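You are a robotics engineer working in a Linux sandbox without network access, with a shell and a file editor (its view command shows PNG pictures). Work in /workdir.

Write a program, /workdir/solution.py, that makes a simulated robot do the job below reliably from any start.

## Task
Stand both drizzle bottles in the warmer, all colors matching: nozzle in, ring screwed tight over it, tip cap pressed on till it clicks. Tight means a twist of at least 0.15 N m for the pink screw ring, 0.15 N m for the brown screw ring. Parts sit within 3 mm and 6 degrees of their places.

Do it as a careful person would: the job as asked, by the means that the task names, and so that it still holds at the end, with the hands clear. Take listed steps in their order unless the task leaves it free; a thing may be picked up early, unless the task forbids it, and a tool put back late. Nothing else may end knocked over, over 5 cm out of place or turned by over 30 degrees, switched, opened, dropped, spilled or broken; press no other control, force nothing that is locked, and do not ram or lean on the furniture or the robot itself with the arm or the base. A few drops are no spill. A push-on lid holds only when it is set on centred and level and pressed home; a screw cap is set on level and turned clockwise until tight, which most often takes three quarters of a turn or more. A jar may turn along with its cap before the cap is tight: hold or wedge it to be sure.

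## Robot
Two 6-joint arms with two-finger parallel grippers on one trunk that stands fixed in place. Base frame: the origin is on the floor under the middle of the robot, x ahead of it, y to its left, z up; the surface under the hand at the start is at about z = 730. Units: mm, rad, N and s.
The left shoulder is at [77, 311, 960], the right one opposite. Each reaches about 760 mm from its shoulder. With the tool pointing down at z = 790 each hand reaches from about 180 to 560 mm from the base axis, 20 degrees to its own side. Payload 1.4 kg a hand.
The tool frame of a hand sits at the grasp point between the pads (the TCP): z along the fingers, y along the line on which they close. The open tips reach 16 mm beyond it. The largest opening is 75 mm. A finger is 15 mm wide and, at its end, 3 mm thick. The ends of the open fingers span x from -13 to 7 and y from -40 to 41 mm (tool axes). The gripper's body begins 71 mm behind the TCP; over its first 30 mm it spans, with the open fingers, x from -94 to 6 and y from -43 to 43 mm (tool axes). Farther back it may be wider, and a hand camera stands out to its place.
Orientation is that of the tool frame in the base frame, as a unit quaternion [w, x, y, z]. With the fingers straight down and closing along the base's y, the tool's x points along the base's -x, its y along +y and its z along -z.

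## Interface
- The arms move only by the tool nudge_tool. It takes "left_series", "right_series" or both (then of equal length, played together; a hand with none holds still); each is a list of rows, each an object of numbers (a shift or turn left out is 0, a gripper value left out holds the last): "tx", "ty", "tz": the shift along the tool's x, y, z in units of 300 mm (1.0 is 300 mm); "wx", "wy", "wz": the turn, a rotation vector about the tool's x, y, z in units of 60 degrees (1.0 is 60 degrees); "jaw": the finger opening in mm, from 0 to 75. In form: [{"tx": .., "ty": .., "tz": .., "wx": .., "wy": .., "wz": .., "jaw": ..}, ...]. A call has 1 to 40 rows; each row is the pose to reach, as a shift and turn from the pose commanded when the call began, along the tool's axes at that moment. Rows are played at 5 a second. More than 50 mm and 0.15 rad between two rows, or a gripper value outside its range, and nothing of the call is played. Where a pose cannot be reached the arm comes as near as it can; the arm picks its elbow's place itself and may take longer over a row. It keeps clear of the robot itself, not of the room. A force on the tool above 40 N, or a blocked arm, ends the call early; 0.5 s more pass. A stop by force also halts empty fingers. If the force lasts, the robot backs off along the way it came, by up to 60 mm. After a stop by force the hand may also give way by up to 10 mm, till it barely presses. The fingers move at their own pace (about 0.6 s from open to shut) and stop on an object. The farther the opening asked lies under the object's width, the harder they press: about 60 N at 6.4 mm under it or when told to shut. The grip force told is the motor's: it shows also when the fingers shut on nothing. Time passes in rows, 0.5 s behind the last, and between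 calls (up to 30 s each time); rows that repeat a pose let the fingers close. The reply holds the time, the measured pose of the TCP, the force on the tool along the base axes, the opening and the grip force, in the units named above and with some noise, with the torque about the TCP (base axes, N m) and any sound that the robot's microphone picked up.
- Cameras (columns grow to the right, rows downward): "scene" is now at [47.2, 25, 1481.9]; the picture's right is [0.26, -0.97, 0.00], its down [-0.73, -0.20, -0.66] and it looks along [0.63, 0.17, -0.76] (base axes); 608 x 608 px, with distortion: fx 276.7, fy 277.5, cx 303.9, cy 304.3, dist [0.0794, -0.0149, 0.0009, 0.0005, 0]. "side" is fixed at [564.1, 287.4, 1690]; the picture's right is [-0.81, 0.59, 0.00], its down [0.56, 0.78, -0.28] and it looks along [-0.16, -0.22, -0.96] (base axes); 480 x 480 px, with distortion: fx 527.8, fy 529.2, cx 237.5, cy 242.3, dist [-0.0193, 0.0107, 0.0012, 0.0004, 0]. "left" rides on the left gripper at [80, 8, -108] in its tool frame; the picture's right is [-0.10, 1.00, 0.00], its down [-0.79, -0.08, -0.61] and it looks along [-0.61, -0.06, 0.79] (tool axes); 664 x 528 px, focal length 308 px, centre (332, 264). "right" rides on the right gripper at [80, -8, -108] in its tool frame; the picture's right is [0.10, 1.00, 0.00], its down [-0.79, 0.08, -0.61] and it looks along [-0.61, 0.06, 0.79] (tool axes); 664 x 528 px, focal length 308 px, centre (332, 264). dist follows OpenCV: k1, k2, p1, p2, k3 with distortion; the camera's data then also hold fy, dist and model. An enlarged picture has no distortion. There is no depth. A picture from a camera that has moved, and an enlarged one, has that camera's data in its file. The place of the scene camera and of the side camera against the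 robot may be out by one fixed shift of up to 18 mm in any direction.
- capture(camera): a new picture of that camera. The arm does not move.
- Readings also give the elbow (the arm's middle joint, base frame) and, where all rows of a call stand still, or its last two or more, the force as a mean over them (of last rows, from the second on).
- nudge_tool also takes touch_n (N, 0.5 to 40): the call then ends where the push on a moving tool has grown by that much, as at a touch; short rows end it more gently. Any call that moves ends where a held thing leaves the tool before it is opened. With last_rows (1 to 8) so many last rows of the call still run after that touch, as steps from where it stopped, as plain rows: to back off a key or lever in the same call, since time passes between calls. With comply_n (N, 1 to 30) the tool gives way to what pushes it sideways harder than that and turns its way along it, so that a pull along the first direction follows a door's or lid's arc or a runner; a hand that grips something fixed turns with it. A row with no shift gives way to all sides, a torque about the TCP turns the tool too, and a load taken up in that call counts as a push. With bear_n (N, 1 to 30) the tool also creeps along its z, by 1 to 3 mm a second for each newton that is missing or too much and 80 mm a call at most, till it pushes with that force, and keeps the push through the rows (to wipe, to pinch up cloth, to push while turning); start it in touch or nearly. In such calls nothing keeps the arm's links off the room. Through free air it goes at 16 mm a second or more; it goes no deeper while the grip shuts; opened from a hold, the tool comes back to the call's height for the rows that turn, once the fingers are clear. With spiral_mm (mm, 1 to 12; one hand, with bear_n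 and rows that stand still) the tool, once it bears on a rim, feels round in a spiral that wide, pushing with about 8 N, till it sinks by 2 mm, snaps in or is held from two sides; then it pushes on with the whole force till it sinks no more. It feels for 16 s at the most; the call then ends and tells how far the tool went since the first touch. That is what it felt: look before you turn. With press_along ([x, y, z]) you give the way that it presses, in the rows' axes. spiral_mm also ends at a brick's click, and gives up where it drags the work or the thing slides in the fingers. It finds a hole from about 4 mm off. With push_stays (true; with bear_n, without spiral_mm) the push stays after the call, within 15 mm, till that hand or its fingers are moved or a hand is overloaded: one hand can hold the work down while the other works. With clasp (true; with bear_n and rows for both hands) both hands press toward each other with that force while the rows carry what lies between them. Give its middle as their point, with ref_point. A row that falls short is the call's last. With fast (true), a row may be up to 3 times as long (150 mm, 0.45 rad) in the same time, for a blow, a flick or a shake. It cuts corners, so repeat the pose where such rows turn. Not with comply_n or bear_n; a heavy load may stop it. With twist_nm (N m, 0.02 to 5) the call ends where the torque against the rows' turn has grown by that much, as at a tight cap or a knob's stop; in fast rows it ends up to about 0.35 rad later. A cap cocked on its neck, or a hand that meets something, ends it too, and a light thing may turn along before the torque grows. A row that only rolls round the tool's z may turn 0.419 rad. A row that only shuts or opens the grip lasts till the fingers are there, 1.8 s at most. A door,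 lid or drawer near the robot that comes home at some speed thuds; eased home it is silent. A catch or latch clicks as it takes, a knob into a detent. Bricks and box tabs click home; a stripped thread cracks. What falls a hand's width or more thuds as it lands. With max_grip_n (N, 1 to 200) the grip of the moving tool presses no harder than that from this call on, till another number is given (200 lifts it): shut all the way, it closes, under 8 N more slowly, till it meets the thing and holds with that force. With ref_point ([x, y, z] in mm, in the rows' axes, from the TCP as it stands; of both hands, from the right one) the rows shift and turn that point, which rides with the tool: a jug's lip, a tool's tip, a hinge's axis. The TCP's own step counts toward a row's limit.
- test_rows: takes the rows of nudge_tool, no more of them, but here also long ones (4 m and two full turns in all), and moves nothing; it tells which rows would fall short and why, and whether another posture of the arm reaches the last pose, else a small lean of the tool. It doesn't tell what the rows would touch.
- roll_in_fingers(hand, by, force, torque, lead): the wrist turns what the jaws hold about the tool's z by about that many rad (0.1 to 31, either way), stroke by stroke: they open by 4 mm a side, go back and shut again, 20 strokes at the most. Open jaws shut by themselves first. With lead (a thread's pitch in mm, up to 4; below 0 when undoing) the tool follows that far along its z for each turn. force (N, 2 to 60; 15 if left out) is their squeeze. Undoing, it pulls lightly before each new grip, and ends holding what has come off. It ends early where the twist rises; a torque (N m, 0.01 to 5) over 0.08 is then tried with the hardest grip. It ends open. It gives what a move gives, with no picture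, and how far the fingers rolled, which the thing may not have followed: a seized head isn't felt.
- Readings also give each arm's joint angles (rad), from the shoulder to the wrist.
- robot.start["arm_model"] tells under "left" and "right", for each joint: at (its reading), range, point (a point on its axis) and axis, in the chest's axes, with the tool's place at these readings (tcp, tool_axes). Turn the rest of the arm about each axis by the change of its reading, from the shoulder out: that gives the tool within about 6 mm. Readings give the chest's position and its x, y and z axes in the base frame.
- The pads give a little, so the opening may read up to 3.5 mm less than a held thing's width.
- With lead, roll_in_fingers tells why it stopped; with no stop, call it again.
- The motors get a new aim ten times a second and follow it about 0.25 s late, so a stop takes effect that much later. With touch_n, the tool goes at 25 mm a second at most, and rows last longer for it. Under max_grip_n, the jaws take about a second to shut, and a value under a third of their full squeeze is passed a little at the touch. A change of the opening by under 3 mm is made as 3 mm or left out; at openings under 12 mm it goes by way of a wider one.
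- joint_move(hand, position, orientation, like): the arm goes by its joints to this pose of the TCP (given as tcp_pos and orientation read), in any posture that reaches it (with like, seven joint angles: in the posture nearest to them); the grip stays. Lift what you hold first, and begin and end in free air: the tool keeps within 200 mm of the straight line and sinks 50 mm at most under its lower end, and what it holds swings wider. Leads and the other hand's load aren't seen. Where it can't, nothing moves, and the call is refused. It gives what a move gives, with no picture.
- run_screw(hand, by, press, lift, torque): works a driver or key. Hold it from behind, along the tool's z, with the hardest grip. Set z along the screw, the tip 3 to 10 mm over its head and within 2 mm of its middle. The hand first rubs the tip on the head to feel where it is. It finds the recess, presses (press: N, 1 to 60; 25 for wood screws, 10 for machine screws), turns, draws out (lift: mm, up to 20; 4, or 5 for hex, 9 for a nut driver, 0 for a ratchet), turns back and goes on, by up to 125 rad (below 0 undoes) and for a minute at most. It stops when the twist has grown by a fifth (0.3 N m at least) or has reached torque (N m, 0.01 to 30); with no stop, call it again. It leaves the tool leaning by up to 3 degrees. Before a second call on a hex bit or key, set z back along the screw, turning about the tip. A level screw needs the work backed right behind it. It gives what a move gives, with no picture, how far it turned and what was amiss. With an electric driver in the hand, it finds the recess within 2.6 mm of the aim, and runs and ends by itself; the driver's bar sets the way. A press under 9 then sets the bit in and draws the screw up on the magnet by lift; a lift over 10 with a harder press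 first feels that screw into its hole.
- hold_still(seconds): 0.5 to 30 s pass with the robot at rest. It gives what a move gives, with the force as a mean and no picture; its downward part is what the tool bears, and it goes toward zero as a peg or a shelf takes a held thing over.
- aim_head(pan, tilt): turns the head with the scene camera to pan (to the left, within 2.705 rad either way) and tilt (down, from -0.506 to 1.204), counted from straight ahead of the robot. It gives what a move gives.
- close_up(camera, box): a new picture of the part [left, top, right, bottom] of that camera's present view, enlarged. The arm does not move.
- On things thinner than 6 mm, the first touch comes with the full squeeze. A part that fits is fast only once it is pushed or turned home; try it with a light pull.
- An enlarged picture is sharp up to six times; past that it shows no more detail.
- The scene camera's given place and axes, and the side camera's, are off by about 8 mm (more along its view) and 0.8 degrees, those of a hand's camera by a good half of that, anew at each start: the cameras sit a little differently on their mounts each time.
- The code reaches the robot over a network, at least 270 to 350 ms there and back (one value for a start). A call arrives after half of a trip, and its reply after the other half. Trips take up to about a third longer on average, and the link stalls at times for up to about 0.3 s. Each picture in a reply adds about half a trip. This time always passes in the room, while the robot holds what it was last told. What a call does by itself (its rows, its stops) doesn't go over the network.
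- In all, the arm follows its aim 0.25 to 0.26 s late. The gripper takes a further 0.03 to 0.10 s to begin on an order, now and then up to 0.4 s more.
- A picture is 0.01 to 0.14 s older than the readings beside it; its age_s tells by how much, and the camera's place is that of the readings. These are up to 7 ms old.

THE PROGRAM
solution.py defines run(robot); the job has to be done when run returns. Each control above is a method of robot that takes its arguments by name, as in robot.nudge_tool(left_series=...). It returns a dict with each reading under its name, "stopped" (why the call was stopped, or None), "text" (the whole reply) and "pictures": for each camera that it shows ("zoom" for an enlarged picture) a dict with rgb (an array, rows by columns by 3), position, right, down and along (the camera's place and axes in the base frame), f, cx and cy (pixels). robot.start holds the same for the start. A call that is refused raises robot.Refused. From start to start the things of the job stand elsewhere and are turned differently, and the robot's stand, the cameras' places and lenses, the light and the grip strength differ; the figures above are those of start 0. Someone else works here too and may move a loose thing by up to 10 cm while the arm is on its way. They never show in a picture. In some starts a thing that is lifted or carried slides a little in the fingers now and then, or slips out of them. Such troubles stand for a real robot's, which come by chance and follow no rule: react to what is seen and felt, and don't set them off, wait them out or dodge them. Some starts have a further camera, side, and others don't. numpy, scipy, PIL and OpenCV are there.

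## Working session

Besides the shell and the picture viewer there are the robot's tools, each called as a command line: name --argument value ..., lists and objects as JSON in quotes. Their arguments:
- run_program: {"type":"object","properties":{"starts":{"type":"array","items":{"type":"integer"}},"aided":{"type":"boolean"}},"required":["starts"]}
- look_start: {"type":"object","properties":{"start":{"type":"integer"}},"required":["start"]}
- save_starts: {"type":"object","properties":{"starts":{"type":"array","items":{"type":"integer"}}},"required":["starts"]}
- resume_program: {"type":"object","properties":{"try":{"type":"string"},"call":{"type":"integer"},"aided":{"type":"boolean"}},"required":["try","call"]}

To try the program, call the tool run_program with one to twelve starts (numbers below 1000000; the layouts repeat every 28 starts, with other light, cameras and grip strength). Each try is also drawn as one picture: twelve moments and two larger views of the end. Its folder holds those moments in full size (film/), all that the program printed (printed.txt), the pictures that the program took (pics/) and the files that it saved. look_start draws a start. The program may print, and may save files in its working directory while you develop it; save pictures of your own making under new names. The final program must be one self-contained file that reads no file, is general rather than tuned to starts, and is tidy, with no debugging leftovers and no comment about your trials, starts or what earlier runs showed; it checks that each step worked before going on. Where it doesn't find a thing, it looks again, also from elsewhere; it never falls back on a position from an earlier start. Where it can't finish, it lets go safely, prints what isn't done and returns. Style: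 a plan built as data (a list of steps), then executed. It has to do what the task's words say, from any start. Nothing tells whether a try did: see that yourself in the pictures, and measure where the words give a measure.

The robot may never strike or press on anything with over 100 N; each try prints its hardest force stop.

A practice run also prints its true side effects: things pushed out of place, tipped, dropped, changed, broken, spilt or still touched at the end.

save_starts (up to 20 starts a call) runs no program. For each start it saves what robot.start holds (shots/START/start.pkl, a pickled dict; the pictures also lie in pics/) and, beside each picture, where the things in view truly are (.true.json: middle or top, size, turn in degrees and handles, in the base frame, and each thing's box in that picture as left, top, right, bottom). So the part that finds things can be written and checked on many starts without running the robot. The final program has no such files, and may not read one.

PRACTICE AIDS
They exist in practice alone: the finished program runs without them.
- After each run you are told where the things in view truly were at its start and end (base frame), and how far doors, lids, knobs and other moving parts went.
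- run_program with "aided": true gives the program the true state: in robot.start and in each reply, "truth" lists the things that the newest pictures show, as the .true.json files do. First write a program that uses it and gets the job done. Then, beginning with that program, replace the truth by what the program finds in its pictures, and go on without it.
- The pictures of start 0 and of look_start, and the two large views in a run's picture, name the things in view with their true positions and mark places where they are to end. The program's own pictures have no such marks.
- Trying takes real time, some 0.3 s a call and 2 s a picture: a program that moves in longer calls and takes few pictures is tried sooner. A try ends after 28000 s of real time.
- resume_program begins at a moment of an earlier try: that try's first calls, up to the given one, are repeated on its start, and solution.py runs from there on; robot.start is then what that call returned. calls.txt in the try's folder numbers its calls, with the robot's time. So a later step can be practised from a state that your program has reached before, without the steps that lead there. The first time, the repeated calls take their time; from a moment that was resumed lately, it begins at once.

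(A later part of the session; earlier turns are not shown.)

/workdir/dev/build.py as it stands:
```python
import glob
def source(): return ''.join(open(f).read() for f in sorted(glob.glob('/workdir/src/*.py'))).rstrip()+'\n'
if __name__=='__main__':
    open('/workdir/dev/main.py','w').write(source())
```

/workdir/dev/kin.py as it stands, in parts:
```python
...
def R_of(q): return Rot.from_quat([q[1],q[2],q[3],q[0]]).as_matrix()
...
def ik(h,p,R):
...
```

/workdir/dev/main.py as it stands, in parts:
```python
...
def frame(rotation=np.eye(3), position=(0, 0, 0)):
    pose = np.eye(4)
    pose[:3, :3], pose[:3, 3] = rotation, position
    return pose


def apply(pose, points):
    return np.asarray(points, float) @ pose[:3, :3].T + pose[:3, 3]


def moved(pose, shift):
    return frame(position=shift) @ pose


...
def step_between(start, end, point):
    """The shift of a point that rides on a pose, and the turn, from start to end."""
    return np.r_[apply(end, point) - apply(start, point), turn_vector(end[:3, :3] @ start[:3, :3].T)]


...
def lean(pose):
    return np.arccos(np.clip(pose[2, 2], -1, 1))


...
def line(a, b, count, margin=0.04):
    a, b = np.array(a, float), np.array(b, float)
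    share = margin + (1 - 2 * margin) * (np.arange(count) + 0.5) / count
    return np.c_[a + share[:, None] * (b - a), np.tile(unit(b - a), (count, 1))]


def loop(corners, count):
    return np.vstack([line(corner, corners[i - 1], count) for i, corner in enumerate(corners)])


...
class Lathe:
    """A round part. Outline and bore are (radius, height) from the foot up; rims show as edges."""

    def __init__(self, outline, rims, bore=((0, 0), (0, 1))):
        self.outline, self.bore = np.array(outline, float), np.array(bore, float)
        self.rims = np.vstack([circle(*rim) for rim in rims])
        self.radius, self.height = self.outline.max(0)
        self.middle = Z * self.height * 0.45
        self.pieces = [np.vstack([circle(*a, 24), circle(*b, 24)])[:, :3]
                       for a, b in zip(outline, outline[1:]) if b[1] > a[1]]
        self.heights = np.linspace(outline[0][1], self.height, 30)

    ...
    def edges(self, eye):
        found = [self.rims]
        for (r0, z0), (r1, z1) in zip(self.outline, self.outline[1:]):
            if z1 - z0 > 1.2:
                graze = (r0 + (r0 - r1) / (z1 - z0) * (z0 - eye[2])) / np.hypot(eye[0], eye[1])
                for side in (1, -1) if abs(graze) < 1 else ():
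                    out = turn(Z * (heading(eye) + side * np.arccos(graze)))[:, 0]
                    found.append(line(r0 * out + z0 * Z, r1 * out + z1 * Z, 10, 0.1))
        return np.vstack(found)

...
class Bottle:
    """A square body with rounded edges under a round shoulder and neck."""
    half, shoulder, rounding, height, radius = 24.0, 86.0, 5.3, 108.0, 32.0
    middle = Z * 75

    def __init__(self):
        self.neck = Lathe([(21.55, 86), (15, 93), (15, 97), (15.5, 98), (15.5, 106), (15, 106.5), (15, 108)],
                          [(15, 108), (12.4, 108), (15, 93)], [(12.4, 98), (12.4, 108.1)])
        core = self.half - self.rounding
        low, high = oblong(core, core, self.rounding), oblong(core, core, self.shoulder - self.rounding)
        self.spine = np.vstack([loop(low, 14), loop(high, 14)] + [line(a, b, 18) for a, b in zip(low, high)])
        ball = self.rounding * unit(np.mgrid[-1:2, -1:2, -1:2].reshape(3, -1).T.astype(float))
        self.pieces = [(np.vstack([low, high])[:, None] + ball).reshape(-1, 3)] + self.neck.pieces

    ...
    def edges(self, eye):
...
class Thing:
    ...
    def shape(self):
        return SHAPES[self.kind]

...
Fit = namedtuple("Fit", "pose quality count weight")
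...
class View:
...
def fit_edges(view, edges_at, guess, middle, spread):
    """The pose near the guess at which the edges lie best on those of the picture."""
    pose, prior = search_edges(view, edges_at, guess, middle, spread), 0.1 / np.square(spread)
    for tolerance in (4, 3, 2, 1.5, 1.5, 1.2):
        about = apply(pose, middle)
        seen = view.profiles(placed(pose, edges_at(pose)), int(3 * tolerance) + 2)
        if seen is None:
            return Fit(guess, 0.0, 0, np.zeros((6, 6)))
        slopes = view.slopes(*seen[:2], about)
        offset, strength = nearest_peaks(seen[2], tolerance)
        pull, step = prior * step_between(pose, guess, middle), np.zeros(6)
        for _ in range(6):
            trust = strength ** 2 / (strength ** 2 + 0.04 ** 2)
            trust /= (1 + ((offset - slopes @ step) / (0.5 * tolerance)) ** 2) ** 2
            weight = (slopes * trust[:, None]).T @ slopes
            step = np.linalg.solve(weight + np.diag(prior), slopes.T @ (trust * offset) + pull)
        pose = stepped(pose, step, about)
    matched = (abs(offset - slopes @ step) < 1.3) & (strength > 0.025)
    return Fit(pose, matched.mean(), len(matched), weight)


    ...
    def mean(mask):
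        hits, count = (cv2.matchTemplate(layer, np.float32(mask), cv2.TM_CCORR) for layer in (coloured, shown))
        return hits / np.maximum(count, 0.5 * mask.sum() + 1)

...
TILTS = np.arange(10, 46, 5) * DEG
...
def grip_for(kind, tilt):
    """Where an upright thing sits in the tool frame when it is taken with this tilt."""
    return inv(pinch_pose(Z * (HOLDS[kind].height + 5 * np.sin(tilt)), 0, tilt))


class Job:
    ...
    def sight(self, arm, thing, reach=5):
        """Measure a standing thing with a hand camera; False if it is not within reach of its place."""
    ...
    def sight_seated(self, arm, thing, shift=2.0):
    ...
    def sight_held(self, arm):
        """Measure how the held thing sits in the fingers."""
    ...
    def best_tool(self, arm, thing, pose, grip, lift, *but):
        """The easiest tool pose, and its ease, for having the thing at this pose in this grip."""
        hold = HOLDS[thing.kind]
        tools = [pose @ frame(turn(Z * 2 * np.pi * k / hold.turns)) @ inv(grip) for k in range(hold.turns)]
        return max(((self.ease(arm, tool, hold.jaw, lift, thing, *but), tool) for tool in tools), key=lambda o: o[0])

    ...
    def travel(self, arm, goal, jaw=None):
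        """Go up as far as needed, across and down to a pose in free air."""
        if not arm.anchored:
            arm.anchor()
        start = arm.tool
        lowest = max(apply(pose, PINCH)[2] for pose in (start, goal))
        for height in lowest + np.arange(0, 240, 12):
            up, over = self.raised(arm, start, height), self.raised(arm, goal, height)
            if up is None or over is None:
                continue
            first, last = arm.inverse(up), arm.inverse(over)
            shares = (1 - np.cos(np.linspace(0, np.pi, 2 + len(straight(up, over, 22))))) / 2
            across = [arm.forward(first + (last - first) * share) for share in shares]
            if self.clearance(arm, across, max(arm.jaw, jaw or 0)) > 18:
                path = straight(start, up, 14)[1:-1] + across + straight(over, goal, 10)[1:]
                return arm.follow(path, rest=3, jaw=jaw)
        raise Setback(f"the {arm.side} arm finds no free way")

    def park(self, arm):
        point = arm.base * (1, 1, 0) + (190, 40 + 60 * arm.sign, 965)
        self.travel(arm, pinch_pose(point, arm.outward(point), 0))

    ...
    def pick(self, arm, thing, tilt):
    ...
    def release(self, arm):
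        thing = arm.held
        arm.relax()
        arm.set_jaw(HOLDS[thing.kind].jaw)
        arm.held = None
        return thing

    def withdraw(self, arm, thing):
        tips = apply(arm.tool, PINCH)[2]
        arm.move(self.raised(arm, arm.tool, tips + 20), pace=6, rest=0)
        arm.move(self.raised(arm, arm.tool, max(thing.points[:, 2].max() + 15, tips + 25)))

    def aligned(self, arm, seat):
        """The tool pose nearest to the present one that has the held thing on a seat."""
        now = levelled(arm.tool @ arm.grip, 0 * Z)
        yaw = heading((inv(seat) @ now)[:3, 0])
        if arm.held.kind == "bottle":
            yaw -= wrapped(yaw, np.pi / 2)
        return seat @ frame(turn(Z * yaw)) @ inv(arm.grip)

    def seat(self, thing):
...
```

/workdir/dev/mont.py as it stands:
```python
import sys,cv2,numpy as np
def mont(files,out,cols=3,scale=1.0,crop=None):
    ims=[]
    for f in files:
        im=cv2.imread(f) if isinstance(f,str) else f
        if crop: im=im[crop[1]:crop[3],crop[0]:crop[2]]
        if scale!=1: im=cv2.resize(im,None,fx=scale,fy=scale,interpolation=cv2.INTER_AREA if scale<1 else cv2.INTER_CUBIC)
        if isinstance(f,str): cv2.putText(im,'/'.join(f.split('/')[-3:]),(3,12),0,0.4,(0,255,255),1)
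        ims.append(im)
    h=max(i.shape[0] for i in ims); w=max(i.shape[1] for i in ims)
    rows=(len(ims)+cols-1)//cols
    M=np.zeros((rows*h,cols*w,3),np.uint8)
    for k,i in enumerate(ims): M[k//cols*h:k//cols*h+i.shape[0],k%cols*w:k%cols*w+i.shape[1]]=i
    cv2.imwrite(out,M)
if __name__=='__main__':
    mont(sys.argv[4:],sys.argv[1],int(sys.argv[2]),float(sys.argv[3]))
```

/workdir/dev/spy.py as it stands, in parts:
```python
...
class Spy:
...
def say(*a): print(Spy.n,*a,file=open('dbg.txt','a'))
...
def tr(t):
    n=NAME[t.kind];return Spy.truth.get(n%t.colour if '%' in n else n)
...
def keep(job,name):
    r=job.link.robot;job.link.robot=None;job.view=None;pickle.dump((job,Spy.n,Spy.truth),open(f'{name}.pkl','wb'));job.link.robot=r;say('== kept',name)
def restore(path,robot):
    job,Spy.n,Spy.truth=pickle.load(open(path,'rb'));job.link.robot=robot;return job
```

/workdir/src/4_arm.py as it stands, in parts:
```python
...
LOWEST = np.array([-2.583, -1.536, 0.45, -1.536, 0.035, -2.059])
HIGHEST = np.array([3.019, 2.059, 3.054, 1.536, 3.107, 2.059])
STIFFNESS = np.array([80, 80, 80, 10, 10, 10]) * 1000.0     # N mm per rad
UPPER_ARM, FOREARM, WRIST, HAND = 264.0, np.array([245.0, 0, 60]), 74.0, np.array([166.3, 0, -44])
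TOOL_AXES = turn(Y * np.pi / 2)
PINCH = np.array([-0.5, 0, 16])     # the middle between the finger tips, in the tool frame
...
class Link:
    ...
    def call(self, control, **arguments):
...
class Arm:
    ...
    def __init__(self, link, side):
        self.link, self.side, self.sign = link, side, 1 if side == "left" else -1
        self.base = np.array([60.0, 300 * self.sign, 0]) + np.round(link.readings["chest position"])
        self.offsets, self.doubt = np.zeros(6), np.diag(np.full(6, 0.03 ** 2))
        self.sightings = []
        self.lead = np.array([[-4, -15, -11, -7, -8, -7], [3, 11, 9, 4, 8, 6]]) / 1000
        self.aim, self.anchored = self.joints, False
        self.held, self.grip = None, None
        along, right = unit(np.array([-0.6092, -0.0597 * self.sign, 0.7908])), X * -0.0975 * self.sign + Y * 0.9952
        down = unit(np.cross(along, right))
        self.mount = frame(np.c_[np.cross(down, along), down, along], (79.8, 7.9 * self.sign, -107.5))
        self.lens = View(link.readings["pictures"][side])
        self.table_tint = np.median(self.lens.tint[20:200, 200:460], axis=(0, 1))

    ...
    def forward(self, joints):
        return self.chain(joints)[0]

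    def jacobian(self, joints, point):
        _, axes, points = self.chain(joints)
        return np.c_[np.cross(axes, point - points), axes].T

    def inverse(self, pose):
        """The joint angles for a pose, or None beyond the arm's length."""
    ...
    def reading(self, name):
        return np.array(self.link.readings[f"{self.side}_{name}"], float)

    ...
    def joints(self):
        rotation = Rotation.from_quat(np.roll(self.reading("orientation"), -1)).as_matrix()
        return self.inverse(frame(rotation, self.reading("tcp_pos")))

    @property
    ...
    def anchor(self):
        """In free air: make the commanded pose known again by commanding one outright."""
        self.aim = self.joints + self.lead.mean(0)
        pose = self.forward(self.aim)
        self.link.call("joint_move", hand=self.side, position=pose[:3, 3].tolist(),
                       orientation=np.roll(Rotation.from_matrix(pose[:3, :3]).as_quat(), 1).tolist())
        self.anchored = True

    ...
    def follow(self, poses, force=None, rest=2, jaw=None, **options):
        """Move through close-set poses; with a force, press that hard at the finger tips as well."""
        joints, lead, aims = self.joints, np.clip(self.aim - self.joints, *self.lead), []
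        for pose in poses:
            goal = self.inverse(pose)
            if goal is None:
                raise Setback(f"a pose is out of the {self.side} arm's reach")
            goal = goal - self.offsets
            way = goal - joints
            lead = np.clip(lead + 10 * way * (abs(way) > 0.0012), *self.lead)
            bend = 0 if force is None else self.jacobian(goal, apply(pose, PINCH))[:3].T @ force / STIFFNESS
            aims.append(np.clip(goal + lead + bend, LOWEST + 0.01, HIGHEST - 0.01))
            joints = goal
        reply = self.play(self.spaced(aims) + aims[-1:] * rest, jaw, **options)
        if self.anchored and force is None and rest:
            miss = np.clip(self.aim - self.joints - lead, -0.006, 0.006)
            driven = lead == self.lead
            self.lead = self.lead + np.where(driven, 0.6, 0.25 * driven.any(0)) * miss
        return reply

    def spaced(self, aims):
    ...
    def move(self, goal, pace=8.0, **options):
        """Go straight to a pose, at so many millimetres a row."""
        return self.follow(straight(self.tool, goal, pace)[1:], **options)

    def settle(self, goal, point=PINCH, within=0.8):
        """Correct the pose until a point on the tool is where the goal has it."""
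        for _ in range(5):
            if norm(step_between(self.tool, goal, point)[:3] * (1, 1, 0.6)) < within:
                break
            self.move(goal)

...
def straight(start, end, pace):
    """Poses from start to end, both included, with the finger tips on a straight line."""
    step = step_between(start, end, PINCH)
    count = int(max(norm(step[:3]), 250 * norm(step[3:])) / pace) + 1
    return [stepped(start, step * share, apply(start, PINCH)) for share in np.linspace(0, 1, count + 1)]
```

View /workdir/dev/m1.png

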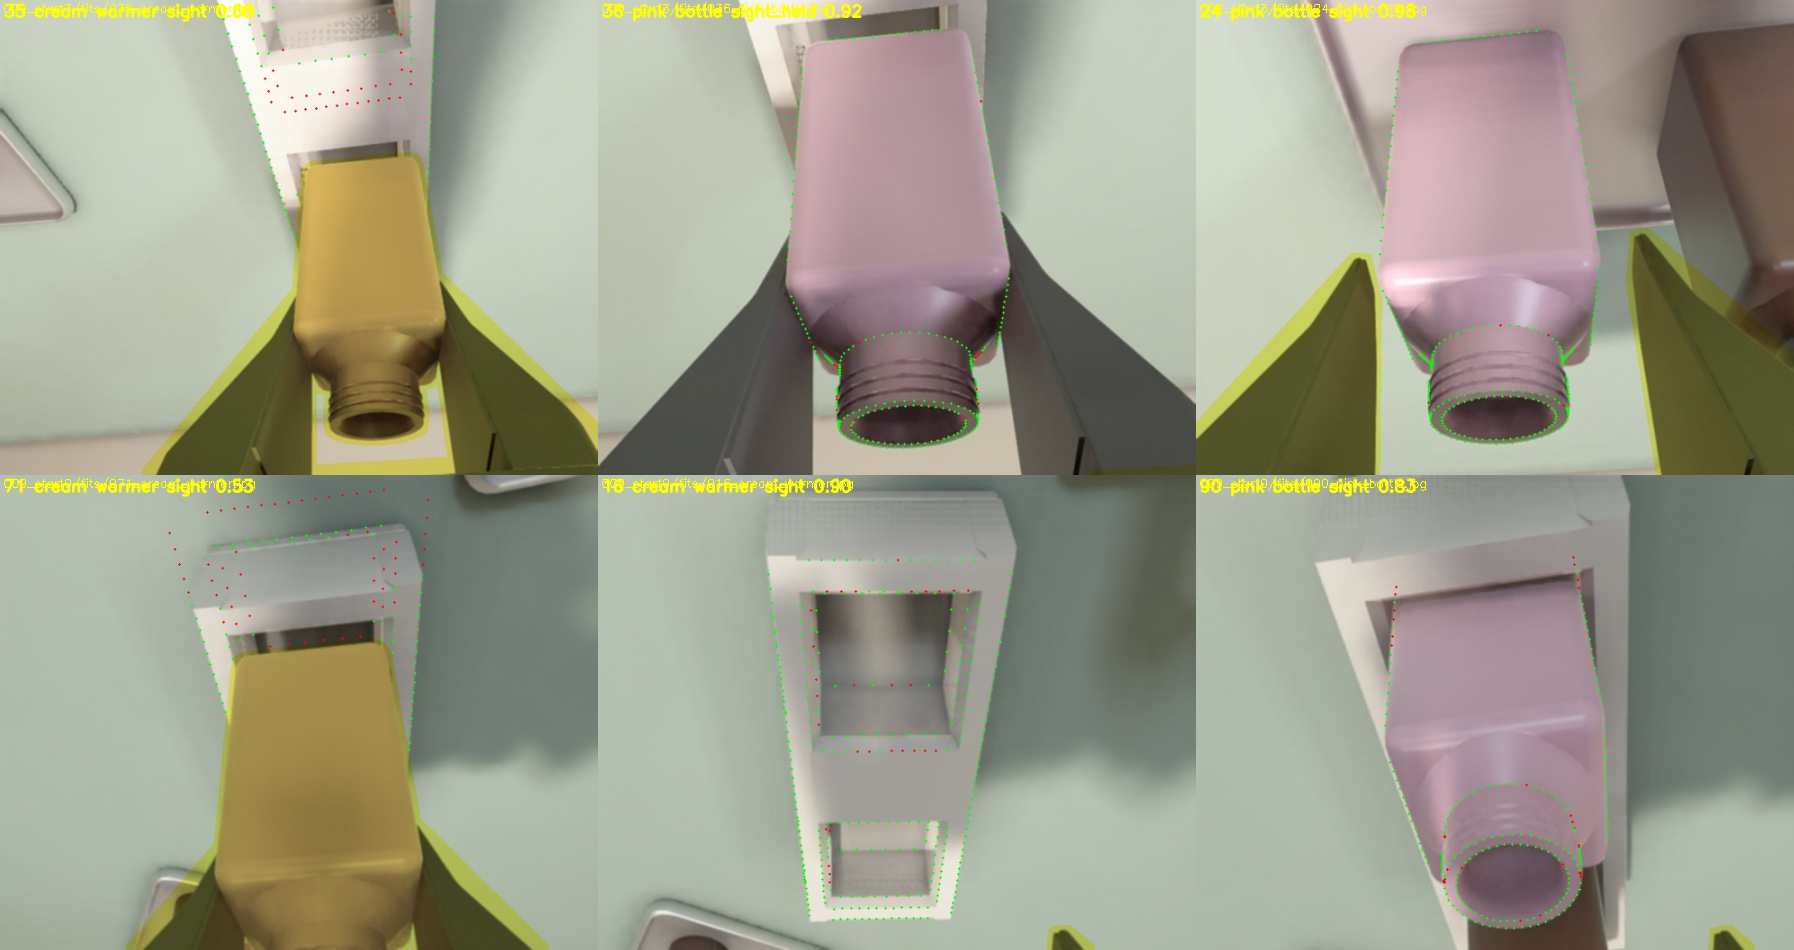

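```bash
cd /workdir; cat > dev/t.py <<'EOF'
import sys;sys.path.insert(0,'dev')
from lib import *
np.set_printoptions(precision=1,suppress=True,linewidth=200)
A=[]
for run in ('008_start0','008_start3'):
    L=pickle.load(open(f'runs/{run}/log.pkl','rb'));h='left';ql=None;a=[]
    for e in L:
        qc=ik(h,*e['cmd'][h]);r=e['read'];q=ik(h,np.array(r['left_tcp_pos']),R_of(r['left_orientation']))
        if e['tag'] in('step','wait'): a.append(' '.join('%3.0f'%x for x in(qc-q)*1e3)+' |'+' '.join('%3.0f'%x for x in(q-ql)*1e3))
        ql=q
    A.append(a)
for a,b in zip(*A):print(a,'  ||  ',b)
EOF
python3 dev/t.py
```

```text
  2   8   8  -1   4   6 |  1   7   1   2  -0   1   ||    -0  10   5  -6  -2   3 |  2   6   6   1   2   2
  4  11   7   3   5   4 |  2   0   5  -1   3   6   ||     4   8   4   1   5   4 | -0   6   5  -3  -3   3
  8  11  10   3  10   9 |  0   4   2   4  -1  -1   ||     3  10   2   5   8   7 |  5   1   7   1   1   1
  7  10   8   3  11   6 |  5   5   5   4   3   7   ||     0  12   7   7   4   3 |  7   3  -1   1   8   8
  1   7  11   3   7   5 | 10   7   1   4   8   5   ||     4  14   3  10  11   6 |  0   2   8   1  -3   1
  0  11   7   8   8   0 |  4  -0   8  -1   3   9   ||     2  10   6   7   8   4 |  6   7   1   6   7   6
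 -1   9   8   4   7  -0 |  5   6   4   8   5   5   ||     3  11   9   7   7   6 |  2   4   1   4   4   2
  2  10   9   2   9   2 |  1   3   2   5   2   1   ||     2  12   5   9   9   4 |  5   3   8   3   2   6
  5  11  11   5  11   7 |  1   3   3   1   2  -1   ||     3   7   5   2  10   3 |  3   9   4  11   3   5
  4   6  10   2   9   6 |  5   8   5   7   6   5   ||     5  11   3   7  12   6 |  3  -0   6  -1   1   0
  0   3   4   1   2   3 | -0  -1   2  -3   2  -1   ||     1   8  -2   3   9   3 | -1  -1   1   0  -0  -1
  2   1  -3  -2   2   0 | -6  -1   2  -1  -3  -2   ||    -2   2  -3  -3   2  -2 | -1   2  -3   2   2   1
 -2  -3  -5  -6  -3  -4 |  0   0  -2  -0   1   0   ||    -3  -1  -7  -7  -1  -5 | -4  -1   0   0  -1  -1
 -2  -7  -9  -4  -5  -1 | -4  -1  -0  -6  -2  -7   ||    -6  -5 -10  -6  -5 -10 | -1   0  -1  -5  -0   1
 -4 -12 -11  -5 -10  -5 | -2   1  -2  -3   1  -0   ||    -5  -8 -11  -8  -6  -5 | -5  -1  -3  -2  -3  -9
 -4 -16 -13  -5  -8  -6 | -4  -0  -1  -4  -6  -3   ||    -2 -10  -5  -6  -4  -3 | -6  -1 -10  -6  -6  -6
 -6 -16  -7  -7  -9  -6 | -2  -3 -10  -2  -3  -5   ||    -6 -14  -7 -11  -8  -6 | -1  -0  -2   2  -0  -1
 -7 -15 -11  -4 -11  -9 | -3  -5  -1  -7  -2  -1   ||    -4 -17  -3 -13  -9  -4 | -6  -1  -8  -2  -3  -6
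 -5 -13  -8  -0  -8  -7 | -6  -6  -6  -8  -7  -6   ||    -4 -16  -5 -10 -10  -7 | -3  -6  -2  -8  -3  -2
 -5 -17  -6  -9  -7  -8 | -4   1  -6   5  -5  -3   ||    -3 -18  -8 -11  -5  -5 | -5  -2  -2  -3  -9  -6
 -3 -16 -11  -7  -7  -4 | -5  -5   1  -7  -4  -7   ||    -7 -18  -6 -11 -10  -8 |  0  -3  -5  -4   1  -0
 -5 -19  -3 -10  -7  -6 | -3  -1 -12  -0  -4  -2   ||    -3 -17  -6  -9  -8  -5 | -9  -6  -4  -6  -6  -7
 -6 -19  -4  -4 -10  -9 | -3  -4  -3 -10  -1  -1   ||    -5 -16 -10  -8 -12  -6 | -1  -5  -0  -6  -1  -4
 -7 -15  -8  -3 -11  -7 | -3  -8  -0  -5  -3  -5   ||    -4 -15  -8  -5 -10  -5 | -5  -5  -6  -6  -6  -4
 -6 -15  -5  -3 -10  -5 | -5  -5  -6  -4  -5  -7   ||    -1 -18  -8 -11  -5  -2 | -7  -1  -4   2  -9  -8
 -5 -20  -1  -7 -10  -7 | -4   1  -8   1  -4  -2   ||    -4 -17  -7  -8  -8  -6 | -1  -5  -5  -7  -0   1
 -3 -17   2  -3  -7  -5 | -0  -1  -1  -3  -1  -0   ||    -2 -15  -3  -8  -6  -4 | -0   0  -2   1  -0  -0
 -3 -16   6  -2  -7  -4 |  2   1  -1   1   3   2   ||    -1 -13  -1  -5  -5  -3 |  1   0   0  -0   0   1
 -1 -13   7  -1  -2  -0 | -1  -1   0   2  -3  -2   ||    -3 -13   3  -5  -6  -2 |  5   1  -2   1   3   2
 -1 -11   7   0  -0   2 |  2  -1   2   1   0   0   ||    -2  -9   1   1  -3  -1 |  0  -2   3  -4  -1   0
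 -1  -7   6   5  -2   2 |  3  -2   3  -3   3   2   ||    -0  -8   5   1  -0   3 |  1   1  -2   2  -1  -1
  2  -6   8  -2   3   6 | -1   1   0   9  -3  -2   ||     2  -5   4   5   2   5 |  0  -1   3  -2   0   0
  2  -4  10  -0   2   5 |  2   0  -0   0   3   3   ||     3  -4   6  -0   4   7 |  1   2  -1   8   0  -1
  1  -3  12   1   5   0 |  2   0   0   0  -1   6   ||     4  -2   7   3   5   9 |  1  -1   1  -1   0   1
  3  -1  15  -2   8   5 |  1   0  -1   5  -1  -2   ||     6   2   5   5   7   7 | -0  -1   4  -0   0   4
  3   2  12   2   9   5 |  2  -1   5  -2   0   2   ||     6   1   7   4   9   6 |  2   3  -1   3  -0   2
  3   3  16   1   7   2 |  1   1  -2   3   5   4   ||     4   4   8   5   8   5 |  4  -1   2   0   3   3
  3   3  14  -2   9   6 |  2   2   4   5  -0  -2   ||     6   6   6   7  11   6 |  0   0   4  -0  -1   1
  2   6   8   1   8   2 |  4  -1   7  -1   3   6   ||     4   9   5   7  11   7 |  4  -1   3   2   2   1
  3   8   8  -0   7   2 |  1   1   3   4   3   3   ||     4   9   5   5   7   3 |  2   1   2   4   6   6
  4   9   7   1  10   5 |  1   1   3   0  -1  -1   ||     4  11   6   8   8   5 |  3  -0   1  -1   1   0
  1  10   8   0   6   7 |  5   1   2   3   6  -0   ||     5   8   5   4  11   6 |  0   5   3   6  -1   2
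  3  11   6   5   7   4 |  1   1   3  -2   1   5   ||     6  10   6   4  11   7 |  1   1   0   1   2   1
  5  13   5   8  10   6 | -0   1   3  -1  -1  -0   ||     5  10   8   4  11   8 |  3   2   0   2   2   1
  4   5  10   1   8   3 |  3   9  -2   9   4   5   ||     4  10  12   3   9   6 |  3   2  -2   3   5   4
  5   7   7   4   9   6 |  1   0   5  -1   1  -1   ||     5   8   8   4  11   6 |  1   4   6   1  -0   2
  2  10   4   3   8   8 |  4  -1   4   3   3  -0   ||     5  11   5  10  10   8 |  2  -1   5  -4   2  -0
  3  13  -2   8   8   5 |  2  -0   8  -3   2   6   ||     4  11   7   9  10   4 |  3   2   0   2   3   7
 -3   1  -8  -5  -3  -3 | -4   1  -4   3   1  -2   ||    -1   2  -3   1   1  -1 | -6  -1   0  -2  -2  -5
 -6  -7  -9  -7  -4  -2 | -8  -1  -9  -8  -9 -11   ||    -4  -7  -9  -6  -7  -4 | -6  -1  -4  -3  -2  -6
 -2 -14  -8  -8  -5  -3 |-14  -4 -11  -9  -9  -9   ||    -3 -15  -6  -9 -13 -11 |-11  -2 -13  -7  -4  -3
 -3 -18  -4 -11  -6  -3 | -9  -5 -14  -7  -8 -11   ||    -5 -17  -4 -16 -10  -2 | -9  -8 -12  -3 -13 -20
 -7 -16  -3  -6 -12  -8 | -6 -12 -12 -14  -4  -4   ||    -5 -18  -6 -16 -12  -5 |-10  -9  -8 -10  -8  -7
 -1  -6   7   3   1   1 |  3   0   0   0  -4   0   ||    -1  -9   5  -6  -4   2 |  6   1  -1  -1   2   3
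  3   4  12   8   4   4 |  6  -0   5   6   7   7   ||     0  -0  14   4  -2   2 |  9   1   1   1   8  10
  6  10   4   9   7   5 |  7   3  18   9   7   9   ||     4   9   9   5   8   8 |  6   1  14   9   1   5
  5  11   9  10   6   5 | 11   9   4   9  11   9   ||     5  11  12   6  11   6 |  9   8   7   9   7  11
  5   8  11   4   7   5 | 10  13   8  16   9  10   ||     2   8  11   7   6   7 | 13  13  11   9  15  10
  5   7  10   4   8   7 |  0   1   1   0  -1  -2   ||     2   8  11   6   6   6 |  0   1   0   1  -0   0
```

```bash
cd /workdir/src; python3 - <<'EOF'
def sub(f,*pairs):
    s=open(f).read()
    for a,b in zip(pairs[::2],pairs[1::2]):
        assert s.count(a)==1,(f,a,s.count(a));s=s.replace(a,b)
    open(f,'w').write(s)
open('/workdir/dev/ed.py','w').write('''def sub(f,*pairs):
    f='/workdir/src/'+f;s=open(f).read()
    for a,b in zip(pairs[::2],pairs[1::2]):
        assert s.count(a)==1,(f,a,s.count(a));s=s.replace(a,b)
    open(f,'w').write(s)
''')
sub('4_arm.py','''        rotation = Rotation.from_quat(np.roll(self.reading("orientation"), -1)).as_matrix()
        return self.inverse(frame(rotation, self.reading("tcp_pos")))
''','''        """The joint readings, sharpened by the finer reading of the tool's position."""
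        joints = self.reading("joint angles")[[0, 1, 3, 4, 5, 6]]
        position = self.forward(joints)[:3, 3]
        return joints + np.linalg.pinv(self.jacobian(joints, position)[:3]) @ (self.reading("tcp_pos") - position)
''','''        joints, lead, aims = self.joints, np.clip(self.aim - self.joints, *self.lead), []
        for pose in poses:''','''        joints, aims = self.joints, []
        lead = np.clip(self.aim - joints - self.bend(joints, None), *self.lead)
        for pose in poses:''','''            bend = 0 if force is None else self.jacobian(goal, apply(pose, PINCH))[:3].T @ force / STIFFNESS
            aims.append(np.clip(goal + lead + bend, LOWEST + 0.01, HIGHEST - 0.01))
''','''            aims.append(np.clip(goal + lead + self.bend(goal, force), LOWEST + 0.01, HIGHEST - 0.01))
''','''            miss = np.clip(self.aim - self.joints - lead, -0.006, 0.006)
            driven = lead == self.lead
            self.lead = self.lead + np.where(driven, 0.6, 0.25 * driven.any(0)) * miss
        return reply
''','''            miss = np.clip(joints - self.joints, -0.005, 0.005)
            driven = lead == self.lead
            self.lead = np.clip(self.lead + np.where(driven, 0.4, 0.15 * driven.any(0)) * miss, LEAD - 0.01, LEAD + 0.01)
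        return reply

    def bend(self, joints, force):
        """How far the joints give under the held thing's weight and a force at the finger tips."""
        tool, torque = self.forward(joints), np.zeros(6)
        if self.held:
            middle = apply(tool @ self.grip, Z * self.held.shape.height * 0.4)
            torque += self.jacobian(joints, middle)[2] * self.held.shape.weight
        if force is not None:
            torque += force @ self.jacobian(joints, apply(tool, PINCH))[:3]
        return torque / STIFFNESS
''','self.lead = np.array([[-4, -15, -11, -7, -8, -7], [3, 11, 9, 4, 8, 6]]) / 1000','self.lead = LEAD',
'UPPER_ARM, FOREARM','LEAD = np.array([[-4, -16, -10, -8, -8, -6], [3, 11, 8, 4, 8, 6]]) / 1000     # friction, going down and up\nUPPER_ARM, FOREARM',
'within=0.8):','within=1.1):','for _ in range(5):\n            if norm(step_between(self.tool','for _ in range(3):\n            if norm(step_between(self.tool',
'''        self.aim = self.joints + self.lead.mean(0)
''','''        self.aim = self.joints + self.lead.mean(0) + self.bend(self.joints, None)
''',
'''        self.aim, self.anchored = self.joints, False
        self.held, self.grip = None, None''','''        self.held, self.grip = None, None
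        self.aim, self.anchored = self.joints, False''')
sub('2_shapes.py','r1 * out + z1 * Z, 10, 0.1))','r1 * out + z1 * Z, int(z1 - z0) + 1, 0.1))',
'''rims show as edges."""
''','''rims show as edges."""
    weight = 0.05
''','''    middle = Z * 75
''','''    middle, weight = Z * 75, 2.3
''','loop(low, 14), loop(high, 14)] + [line(a, b, 18)','loop(low, 16), loop(high, 16)] + [line(a, b, 30)')
sub('3_vision.py','''    return Fit(pose, matched.mean(), len(matched), weight)''','''    normal = seen[1]
    shares = np.linalg.eigvals(np.linalg.solve(normal.T @ normal + np.eye(2), normal[matched].T @ normal[matched]))
    return Fit(pose, shares.real.min(), len(matched), weight)''',
'"""The pose near the guess at which the edges lie best on those of the picture."""','''"""The pose near the guess at which the edges lie best on those of the picture.

    Its quality is the share of edge samples that found an edge, in the direction where that is least.
    """''')
sub('5_job.py','len(straight(up, over, 22))','len(straight(up, over, 26))','straight(start, up, 14)[1:-1] + across + straight(over, goal, 10)[1:]','straight(start, up, 20)[1:-1] + across + straight(over, goal, 15)[1:]')
EOF
cd ..; python3 dev/build.py; cat > solution.py <<'EOF'
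import sys;sys.path.insert(0,'/workdir/dev')
from spy import *
from main import *
def step_down(job,arm,seat,heights,tag):
    for z in heights:
        goal=job.aligned(arm,moved(seat,Z*z));arm.move(goal,pace=4)
        e=step_between(seat,arm.tool@arm.grip,0*Z);say(tag,z,e[:3],'lean %.1f'%np.degrees(lean(arm.tool@arm.grip)),'F',arm.reading('mean force'),'jaw',arm.jaw)
        if e[2]-z>3.5:break
def truth(job,*ts):
    job.link.call('capture',camera='scene')
    for t in ts: say('truth',tr(t))
def relay(job,t):
    L,R=job.left,job.right;spot=frame(position=(350,-10,730))
    sc=[min(job.best_tool(R,t,t.pose,grip_for(t.kind,a),25)[0],job.best_tool(R,t,spot,grip_for(t.kind,a),25)[0]) for a in TILTS];say(t,np.array(sc))
    job.pick(R,t,TILTS[np.argmax(sc)]);say('jaw',R.jaw,R.reading('grasp_force'),'offsets',R.offsets*1e3)
    tool=job.best_tool(R,t,spot,R.grip,25)[1];job.travel(R,moved(tool,Z*20))
    step_down(job,R,spot,[5,-5,-10],'table');job.release(R);job.withdraw(R,t);job.park(R)
def bring(job,t,lift):
    L=job.left;relay(job,t);b=job.parts['bottle',t.colour]
    sc=[min(job.best_tool(L,t,t.pose,grip_for(t.kind,a),25)[0],job.best_tool(L,t,job.seat(t),grip_for(t.kind,a),lift)[0]) for a in TILTS];say(t,np.array(sc))
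    job.pick(L,t,TILTS[np.argmax(sc)]);say('jaw',L.jaw,L.reading('grasp_force'))
    tool=job.best_tool(L,t,job.seat(t),L.grip,lift)[1]
    job.travel(L,moved(tool,Z*lift));job.sight(L,b)
    if t.kind!='nozzle': n=job.parts['nozzle',t.colour];n.pose=job.seat(n);job.sight_seated(L,n)
    job.sight_held(L)
def run(robot):
    job=restore('/workdir/runs/009_start0/bottles.pkl',Spy(robot));L,R=job.left,job.right
    L.lead=LEAD;R.lead=LEAD
    try:
        c='brown';b,n,r,cap=[job.parts[k,c] for k in('bottle','nozzle','ring','cap')]
        bring(job,n,25);seat=job.seat(n);L.settle(job.aligned(L,moved(seat,Z*11)),L.grip[:3,3])
        step_down(job,L,seat,[6,2,-2,-5,-8],'nozzle');job.release(L);n.home=True;job.withdraw(L,n);job.sight(L,b);job.sight_seated(L,n);say('rel',(inv(b.pose)@n.pose)[:3,3]);truth(job,b,n)
        job.park(L);keep(job,'nozzle')
        bring(job,r,60);seat=job.seat(r);L.settle(job.aligned(L,moved(seat,Z*50)),L.grip[:3,3]);keep(job,'ringhover')
        step_down(job,L,seat,[35,24,18,14,11,8,5,2,-1,-4],'ring');truth(job,b,n,r);keep(job,'ringon')
    except Exception: say(traceback.format_exc())
EOF
```

```text
(no output)
```

resume_program --try "009_start0" --call 91 --aided true

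```text
start 0: the program ran to its end; ended at 366 s after 99 calls; force stops 0; side effects: brown ring is still touched; picture: runs/010_start0/film.png
truly, at the start (base frame, mm): bottle warmer middle [487.0, 169.0, 752.0], turned 123.0 degrees; pink drizzle bottle middle [505.0, 345.0, 788.0], turned -54.0 degrees; pink nozzle middle [538.0, -27.0, 755.0], turned 92.0 degrees; brown drizzle bottle middle [461.0, 412.0, 788.0], turned -54.0 degrees; brown nozzle middle [481.0, -90.0, 755.0], turned 92.0 degrees; pink screw ring middle [483.0, -150.0, 742.0], turned 92.0 degrees; pink tip cap middle [543.0, -87.0, 745.0], turned 92.0 degrees; brown screw ring middle [478.0, -30.0, 742.0], turned 92.0 degrees; brown tip cap middle [543.0, -147.0, 745.0], turned 92.0 degrees; nozzle tray middle [511.0, -89.0, 735.0], turned -88.0 degrees; bottle tray middle [481.0, 377.0, 735.0], turned -54.0 degrees
truly, at the end (base frame, mm): bottle warmer middle [487.0, 169.0, 752.0], turned 123.0 degrees; pink drizzle bottle middle [463.0, 207.0, 792.0], turned -148.0 degrees; pink nozzle middle [538.0, -27.0, 755.0], turned 92.0 degrees; brown drizzle bottle middle [512.0, 131.0, 792.0], turned -148.0 degrees; brown nozzle middle [512.0, 132.0, 860.0], turned 125.0 degrees; pink screw ring middle [483.0, -150.0, 742.0], turned 92.0 degrees; pink tip cap middle [543.0, -87.0, 745.0], turned 92.0 degrees; brown screw ring middle [515.0, 131.0, 856.0], turned 144.0 degrees; brown tip cap middle [543.0, -147.0, 745.0], turned 92.0 degrees; nozzle tray middle [511.0, -89.0, 735.0], turned -88.0 degrees; bottle tray middle [481.0, 377.0, 735.0], turned -54.0 degrees
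```

```bash
cd /workdir; ls runs | tail -1; cat runs/010*/dbg.txt
```

```text
010_start0
91 brown nozzle [5.6 5.7 5.8 5.7 5.6 5.5 5.4 5.4]
94    fit brown nozzle (sight) q=0.90 n=206 at [482.7 -93.7 732.5] moved [ 1.   0.7 -1.5] [-2.   0.4 -0. ] lean 2.0
96    fit brown nozzle (sight) q=0.84 n=206 at [486.2 -82.2 733.7] moved [-0.3  1.3  0.2] [ 0.2  0.1 -0. ] lean 0.2
99    fit brown nozzle (sight) q=0.84 n=239 at [487.7 -83.9 733.4] moved [ 1.2 -1.4 -0.2] [0.1 0.  0. ] lean 0.2
102    settle [ 2.  -0.3 -3.4] -> [ 1.  -0.5  1.7] [-0.2 -0.  -0. ] in 3
105    fit brown nozzle (sight_held) q=0.79 n=242 at [490.  -82.8 754. ] moved [0.3 1.5 0.4] [ 0.3 -0.2 -0. ] lean 0.4
105 jaw 17.1 21.2 offsets [  0.    3.9  -3.6 -21.1 -20.5  12.9]
107 table 5 [ 0.  -0.3  5.6] lean 0.2 F [ 0.  -0.3  0.8] jaw 17.1
108 table -5 [ 0.1  0.2 -0.8] lean 0.2 F [-0.6 -1.4  4.8] jaw 17.1
113 brown nozzle [4.5 4.5 4.6 4.5 4.5 4.4 4.3 4.3]
116    fit brown nozzle (sight) q=0.87 n=203 at [331.7 -23.6 732.8] moved [-1.5  2.1  3.2] [-1.5  0.6  0. ] lean 1.3
118    fit brown nozzle (sight) q=0.82 n=205 at [331.3 -23.6 732.9] moved [-0.5 -0.3  0. ] [-1.1  0.5  0. ] lean 1.2
121    fit brown nozzle (sight) q=0.85 n=235 at [331.6 -22.8 733.1] moved [0.3 0.5 0.2] [-1.1  0.5  0. ] lean 1.2
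122    settle [ 0.   0.7 -2.8] -> [-0.1 -0.7  0.5] [-0.1 -0.4  0.2] in 1
125    fit brown nozzle (sight_held) q=0.71 n=237 at [331.7 -21.6 752.2] moved [0.3 0.2 0.3] [-1.1  0.9  0. ] lean 1.3
125 jaw 16.7 22.7
127    fit brown bottle (sight) q=0.81 n=195 at [500.5 128.  738.7] moved [ 0.6  2.2 -0.8] [-0.2  0.5  0.5] lean 0.6
128    fit brown nozzle (sight_held) q=0.70 n=237 at [502.4 125.7 866. ] moved [ 0.1 -0.  -0.1] [ 0.1  0.  -0. ] lean 0.3
129    settle [ -0.9   2.6 -15.4] -> [ 0.3  0.3 -0.8] [0.2 0.  0.2] in 1
130 nozzle 6 [-0.4  0.6  6.1] lean 0.2 F [ 0.4 -0.2  1.1] jaw 16.7
131 nozzle 2 [ 0.3 -0.3  2.2] lean 0.1 F [ 0.9 -0.6  1.1] jaw 16.7
132 nozzle -2 [ 0.6  0.1 -0.4] lean 0.2 F [ 0.3 -0.7  1.1] jaw 16.7
133 nozzle -5 [ 0.7 -0.1 -0.7] lean 0.2 F [-0.3 -0.3  5. ] jaw 16.7
138    fit brown bottle (sight) q=0.67 n=121 at [501.9 126.1 738.6] moved [ 0.6 -1.9 -0.1] [-0.3  0.1 -0.8] lean 0.3
139    fit brown nozzle (sight_seated) q=0.82 n=207 at [502.2 127.4 839.9] moved [-0.2 -1.1  0.2] [-0.3  0.3  0. ] lean 0.4
139 rel [  0.6  -0.4 101.2]
140      ! capture  {'taken': ''}
140 truth {'name': 'brown drizzle bottle', 'centre': [512.0, 131.0, 792.0], 'size': [48.0, 48.0, 108.0], 'yaw': -148.0, 'tilt': 0, 'foot_top_z': [738.0, 846.0]}
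140 truth {'name': 'brown nozzle', 'centre': [512.0, 132.0, 860.0], 'size': [30.0, 30.0, 43.0], 'yaw': 125.0, 'tilt': 0, 'foot_top_z': [839.0, 882.0]}
141 == kept nozzle
141 brown ring [5.6 5.7 5.8 5.7 5.6 5.6 5.5 4.8]
144    fit brown ring (sight) q=0.68 n=174 at [480.7 -25.5 738.3] moved [-3.2 -1.1  4.3] [-0.1 -0.1 -0. ] lean 0.1
146    fit brown ring (sight) q=0.63 n=174 at [481.9 -25.8 735.6] moved [ 1.  -0.7 -0.3] [-0.  -0.1 -0. ] lean 0.1
149    fit brown ring (sight) q=0.56 n=172 at [481.5 -26.7 734. ] moved [-0.4 -0.8 -1.6] [-0.2  0.   0. ] lean 0.2
152    settle [-0.8 -0.7 -6.5] -> [-1.4 -0.2  0.2] [-0.   0.3 -0. ] in 3
155    fit brown ring (sight_held) q=0.65 n=172 at [481.1 -27.3 753.4] moved [ 1.1 -0.9  1. ] [-0.3 -0.1 -0. ] lean 0.1
155 jaw 38.1 35.5 offsets [  0.    1.6   7.8 -29.6 -19.6  16.3]
157 table 5 [-0.6 -1.   5.2] lean 0.2 F [-0.5  0.   0.9] jaw 38.1
158 table -5 [-0.9 -1.4  0.8] lean 0.3 F [-1.2 -1.8  7.1] jaw 38.1
163 brown ring [4.9 5.  5.  5.  4.9 4.8 4.8 4.7]
166    fit brown ring (sight) q=0.73 n=174 at [335.  -16.8 737.9] moved [-2.8  4.5  6.8] [-0.8  0.1  0. ] lean 1.1
168    fit brown ring (sight) q=0.79 n=175 at [333.7 -17.8 736.9] moved [-1.5 -1.  -0.4] [-0.9  0.5  0. ] lean 1.0
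171    fit brown ring (sight) q=0.87 n=173 at [332.9 -17.5 735.6] moved [-0.8 -0.  -1.2] [-0.9  0.4 -0. ] lean 1.0
174    settle [-0.6 -0.5 -4.1] -> [ 1.1 -0.2  0.2] [-0.1 -0.2  0.1] in 3
177    fit brown ring (sight_held) q=0.70 n=172 at [333.4 -19.5 756.9] moved [-0.2 -2.   1.7] [-0.9  0.5  0. ] lean 1.0
177 jaw 37.2 34.8
179    fit brown bottle (sight) q=0.81 n=130 at [502.2 128.5 737.3] moved [ 0.2  2.5 -1.4] [-0.5  0.2 -0.2] lean 0.6
180    fit brown nozzle (sight_seated) q=0.74 n=153 at [503.  129.6 838.4] moved [0.2 0.6 0.2] [-0.5 -1.  -0. ] lean 1.1
181    fit brown ring (sight_held) q=0.69 n=173 at [502.4 126.3 895.5] moved [-0. -0. -0.] [ 0.1  0.  -0. ] lean 0.2
184    settle [  0.3   3.5 -10.2] -> [-0.9  0.1 -2. ] [ 0.1  0.2 -0.1] in 3
184 == kept ringhover
185 ring 35 [ 0.2  0.1 35.4] lean 0.2 F [ 0.5 -0.1  0.9] jaw 37.2
186 ring 24 [-1.2  0.6 24. ] lean 0.1 F [ 0.6 -0.1  0.9] jaw 37.2
187 ring 18 [-0.7  0.5 17.9] lean 0.2 F [-0.8  0.2  0.4] jaw 37.2
188 ring 14 [-1.2  0.  15.4] lean 0.3 F [ 0.3 -0.2  3.9] jaw 37.2
189 ring 11 [-1.   0.5 15.1] lean 0.2 F [-0.9  0.1  5.2] jaw 37.2
190      ! capture  {'taken': ''}
190 truth {'name': 'brown drizzle bottle', 'centre': [512.0, 131.0, 792.0], 'size': [48.0, 48.0, 108.0], 'yaw': -148.0, 'tilt': 0, 'foot_top_z': [738.0, 846.0]}
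190 truth {'name': 'brown nozzle', 'centre': [512.0, 132.0, 860.0], 'size': [30.0, 30.0, 43.0], 'yaw': 125.0, 'tilt': 0, 'foot_top_z': [839.0, 882.0]}
190 truth {'name': 'brown screw ring', 'centre': [515.0, 131.0, 856.0], 'size': [39.0, 39.0, 16.0], 'yaw': 144.0, 'tilt': 0, 'foot_top_z': [848.0, 864.0]}
190 == kept ringon
```

```bash
cd /workdir; d=runs/010_start0/fits; python3 dev/mont.py dev/m1.png 3 .9 $d/144* $d/149* $d/171* $d/181* $d/179* $d/180* $d/125* $d/121* $d/138*
```

```text
(no output)
```

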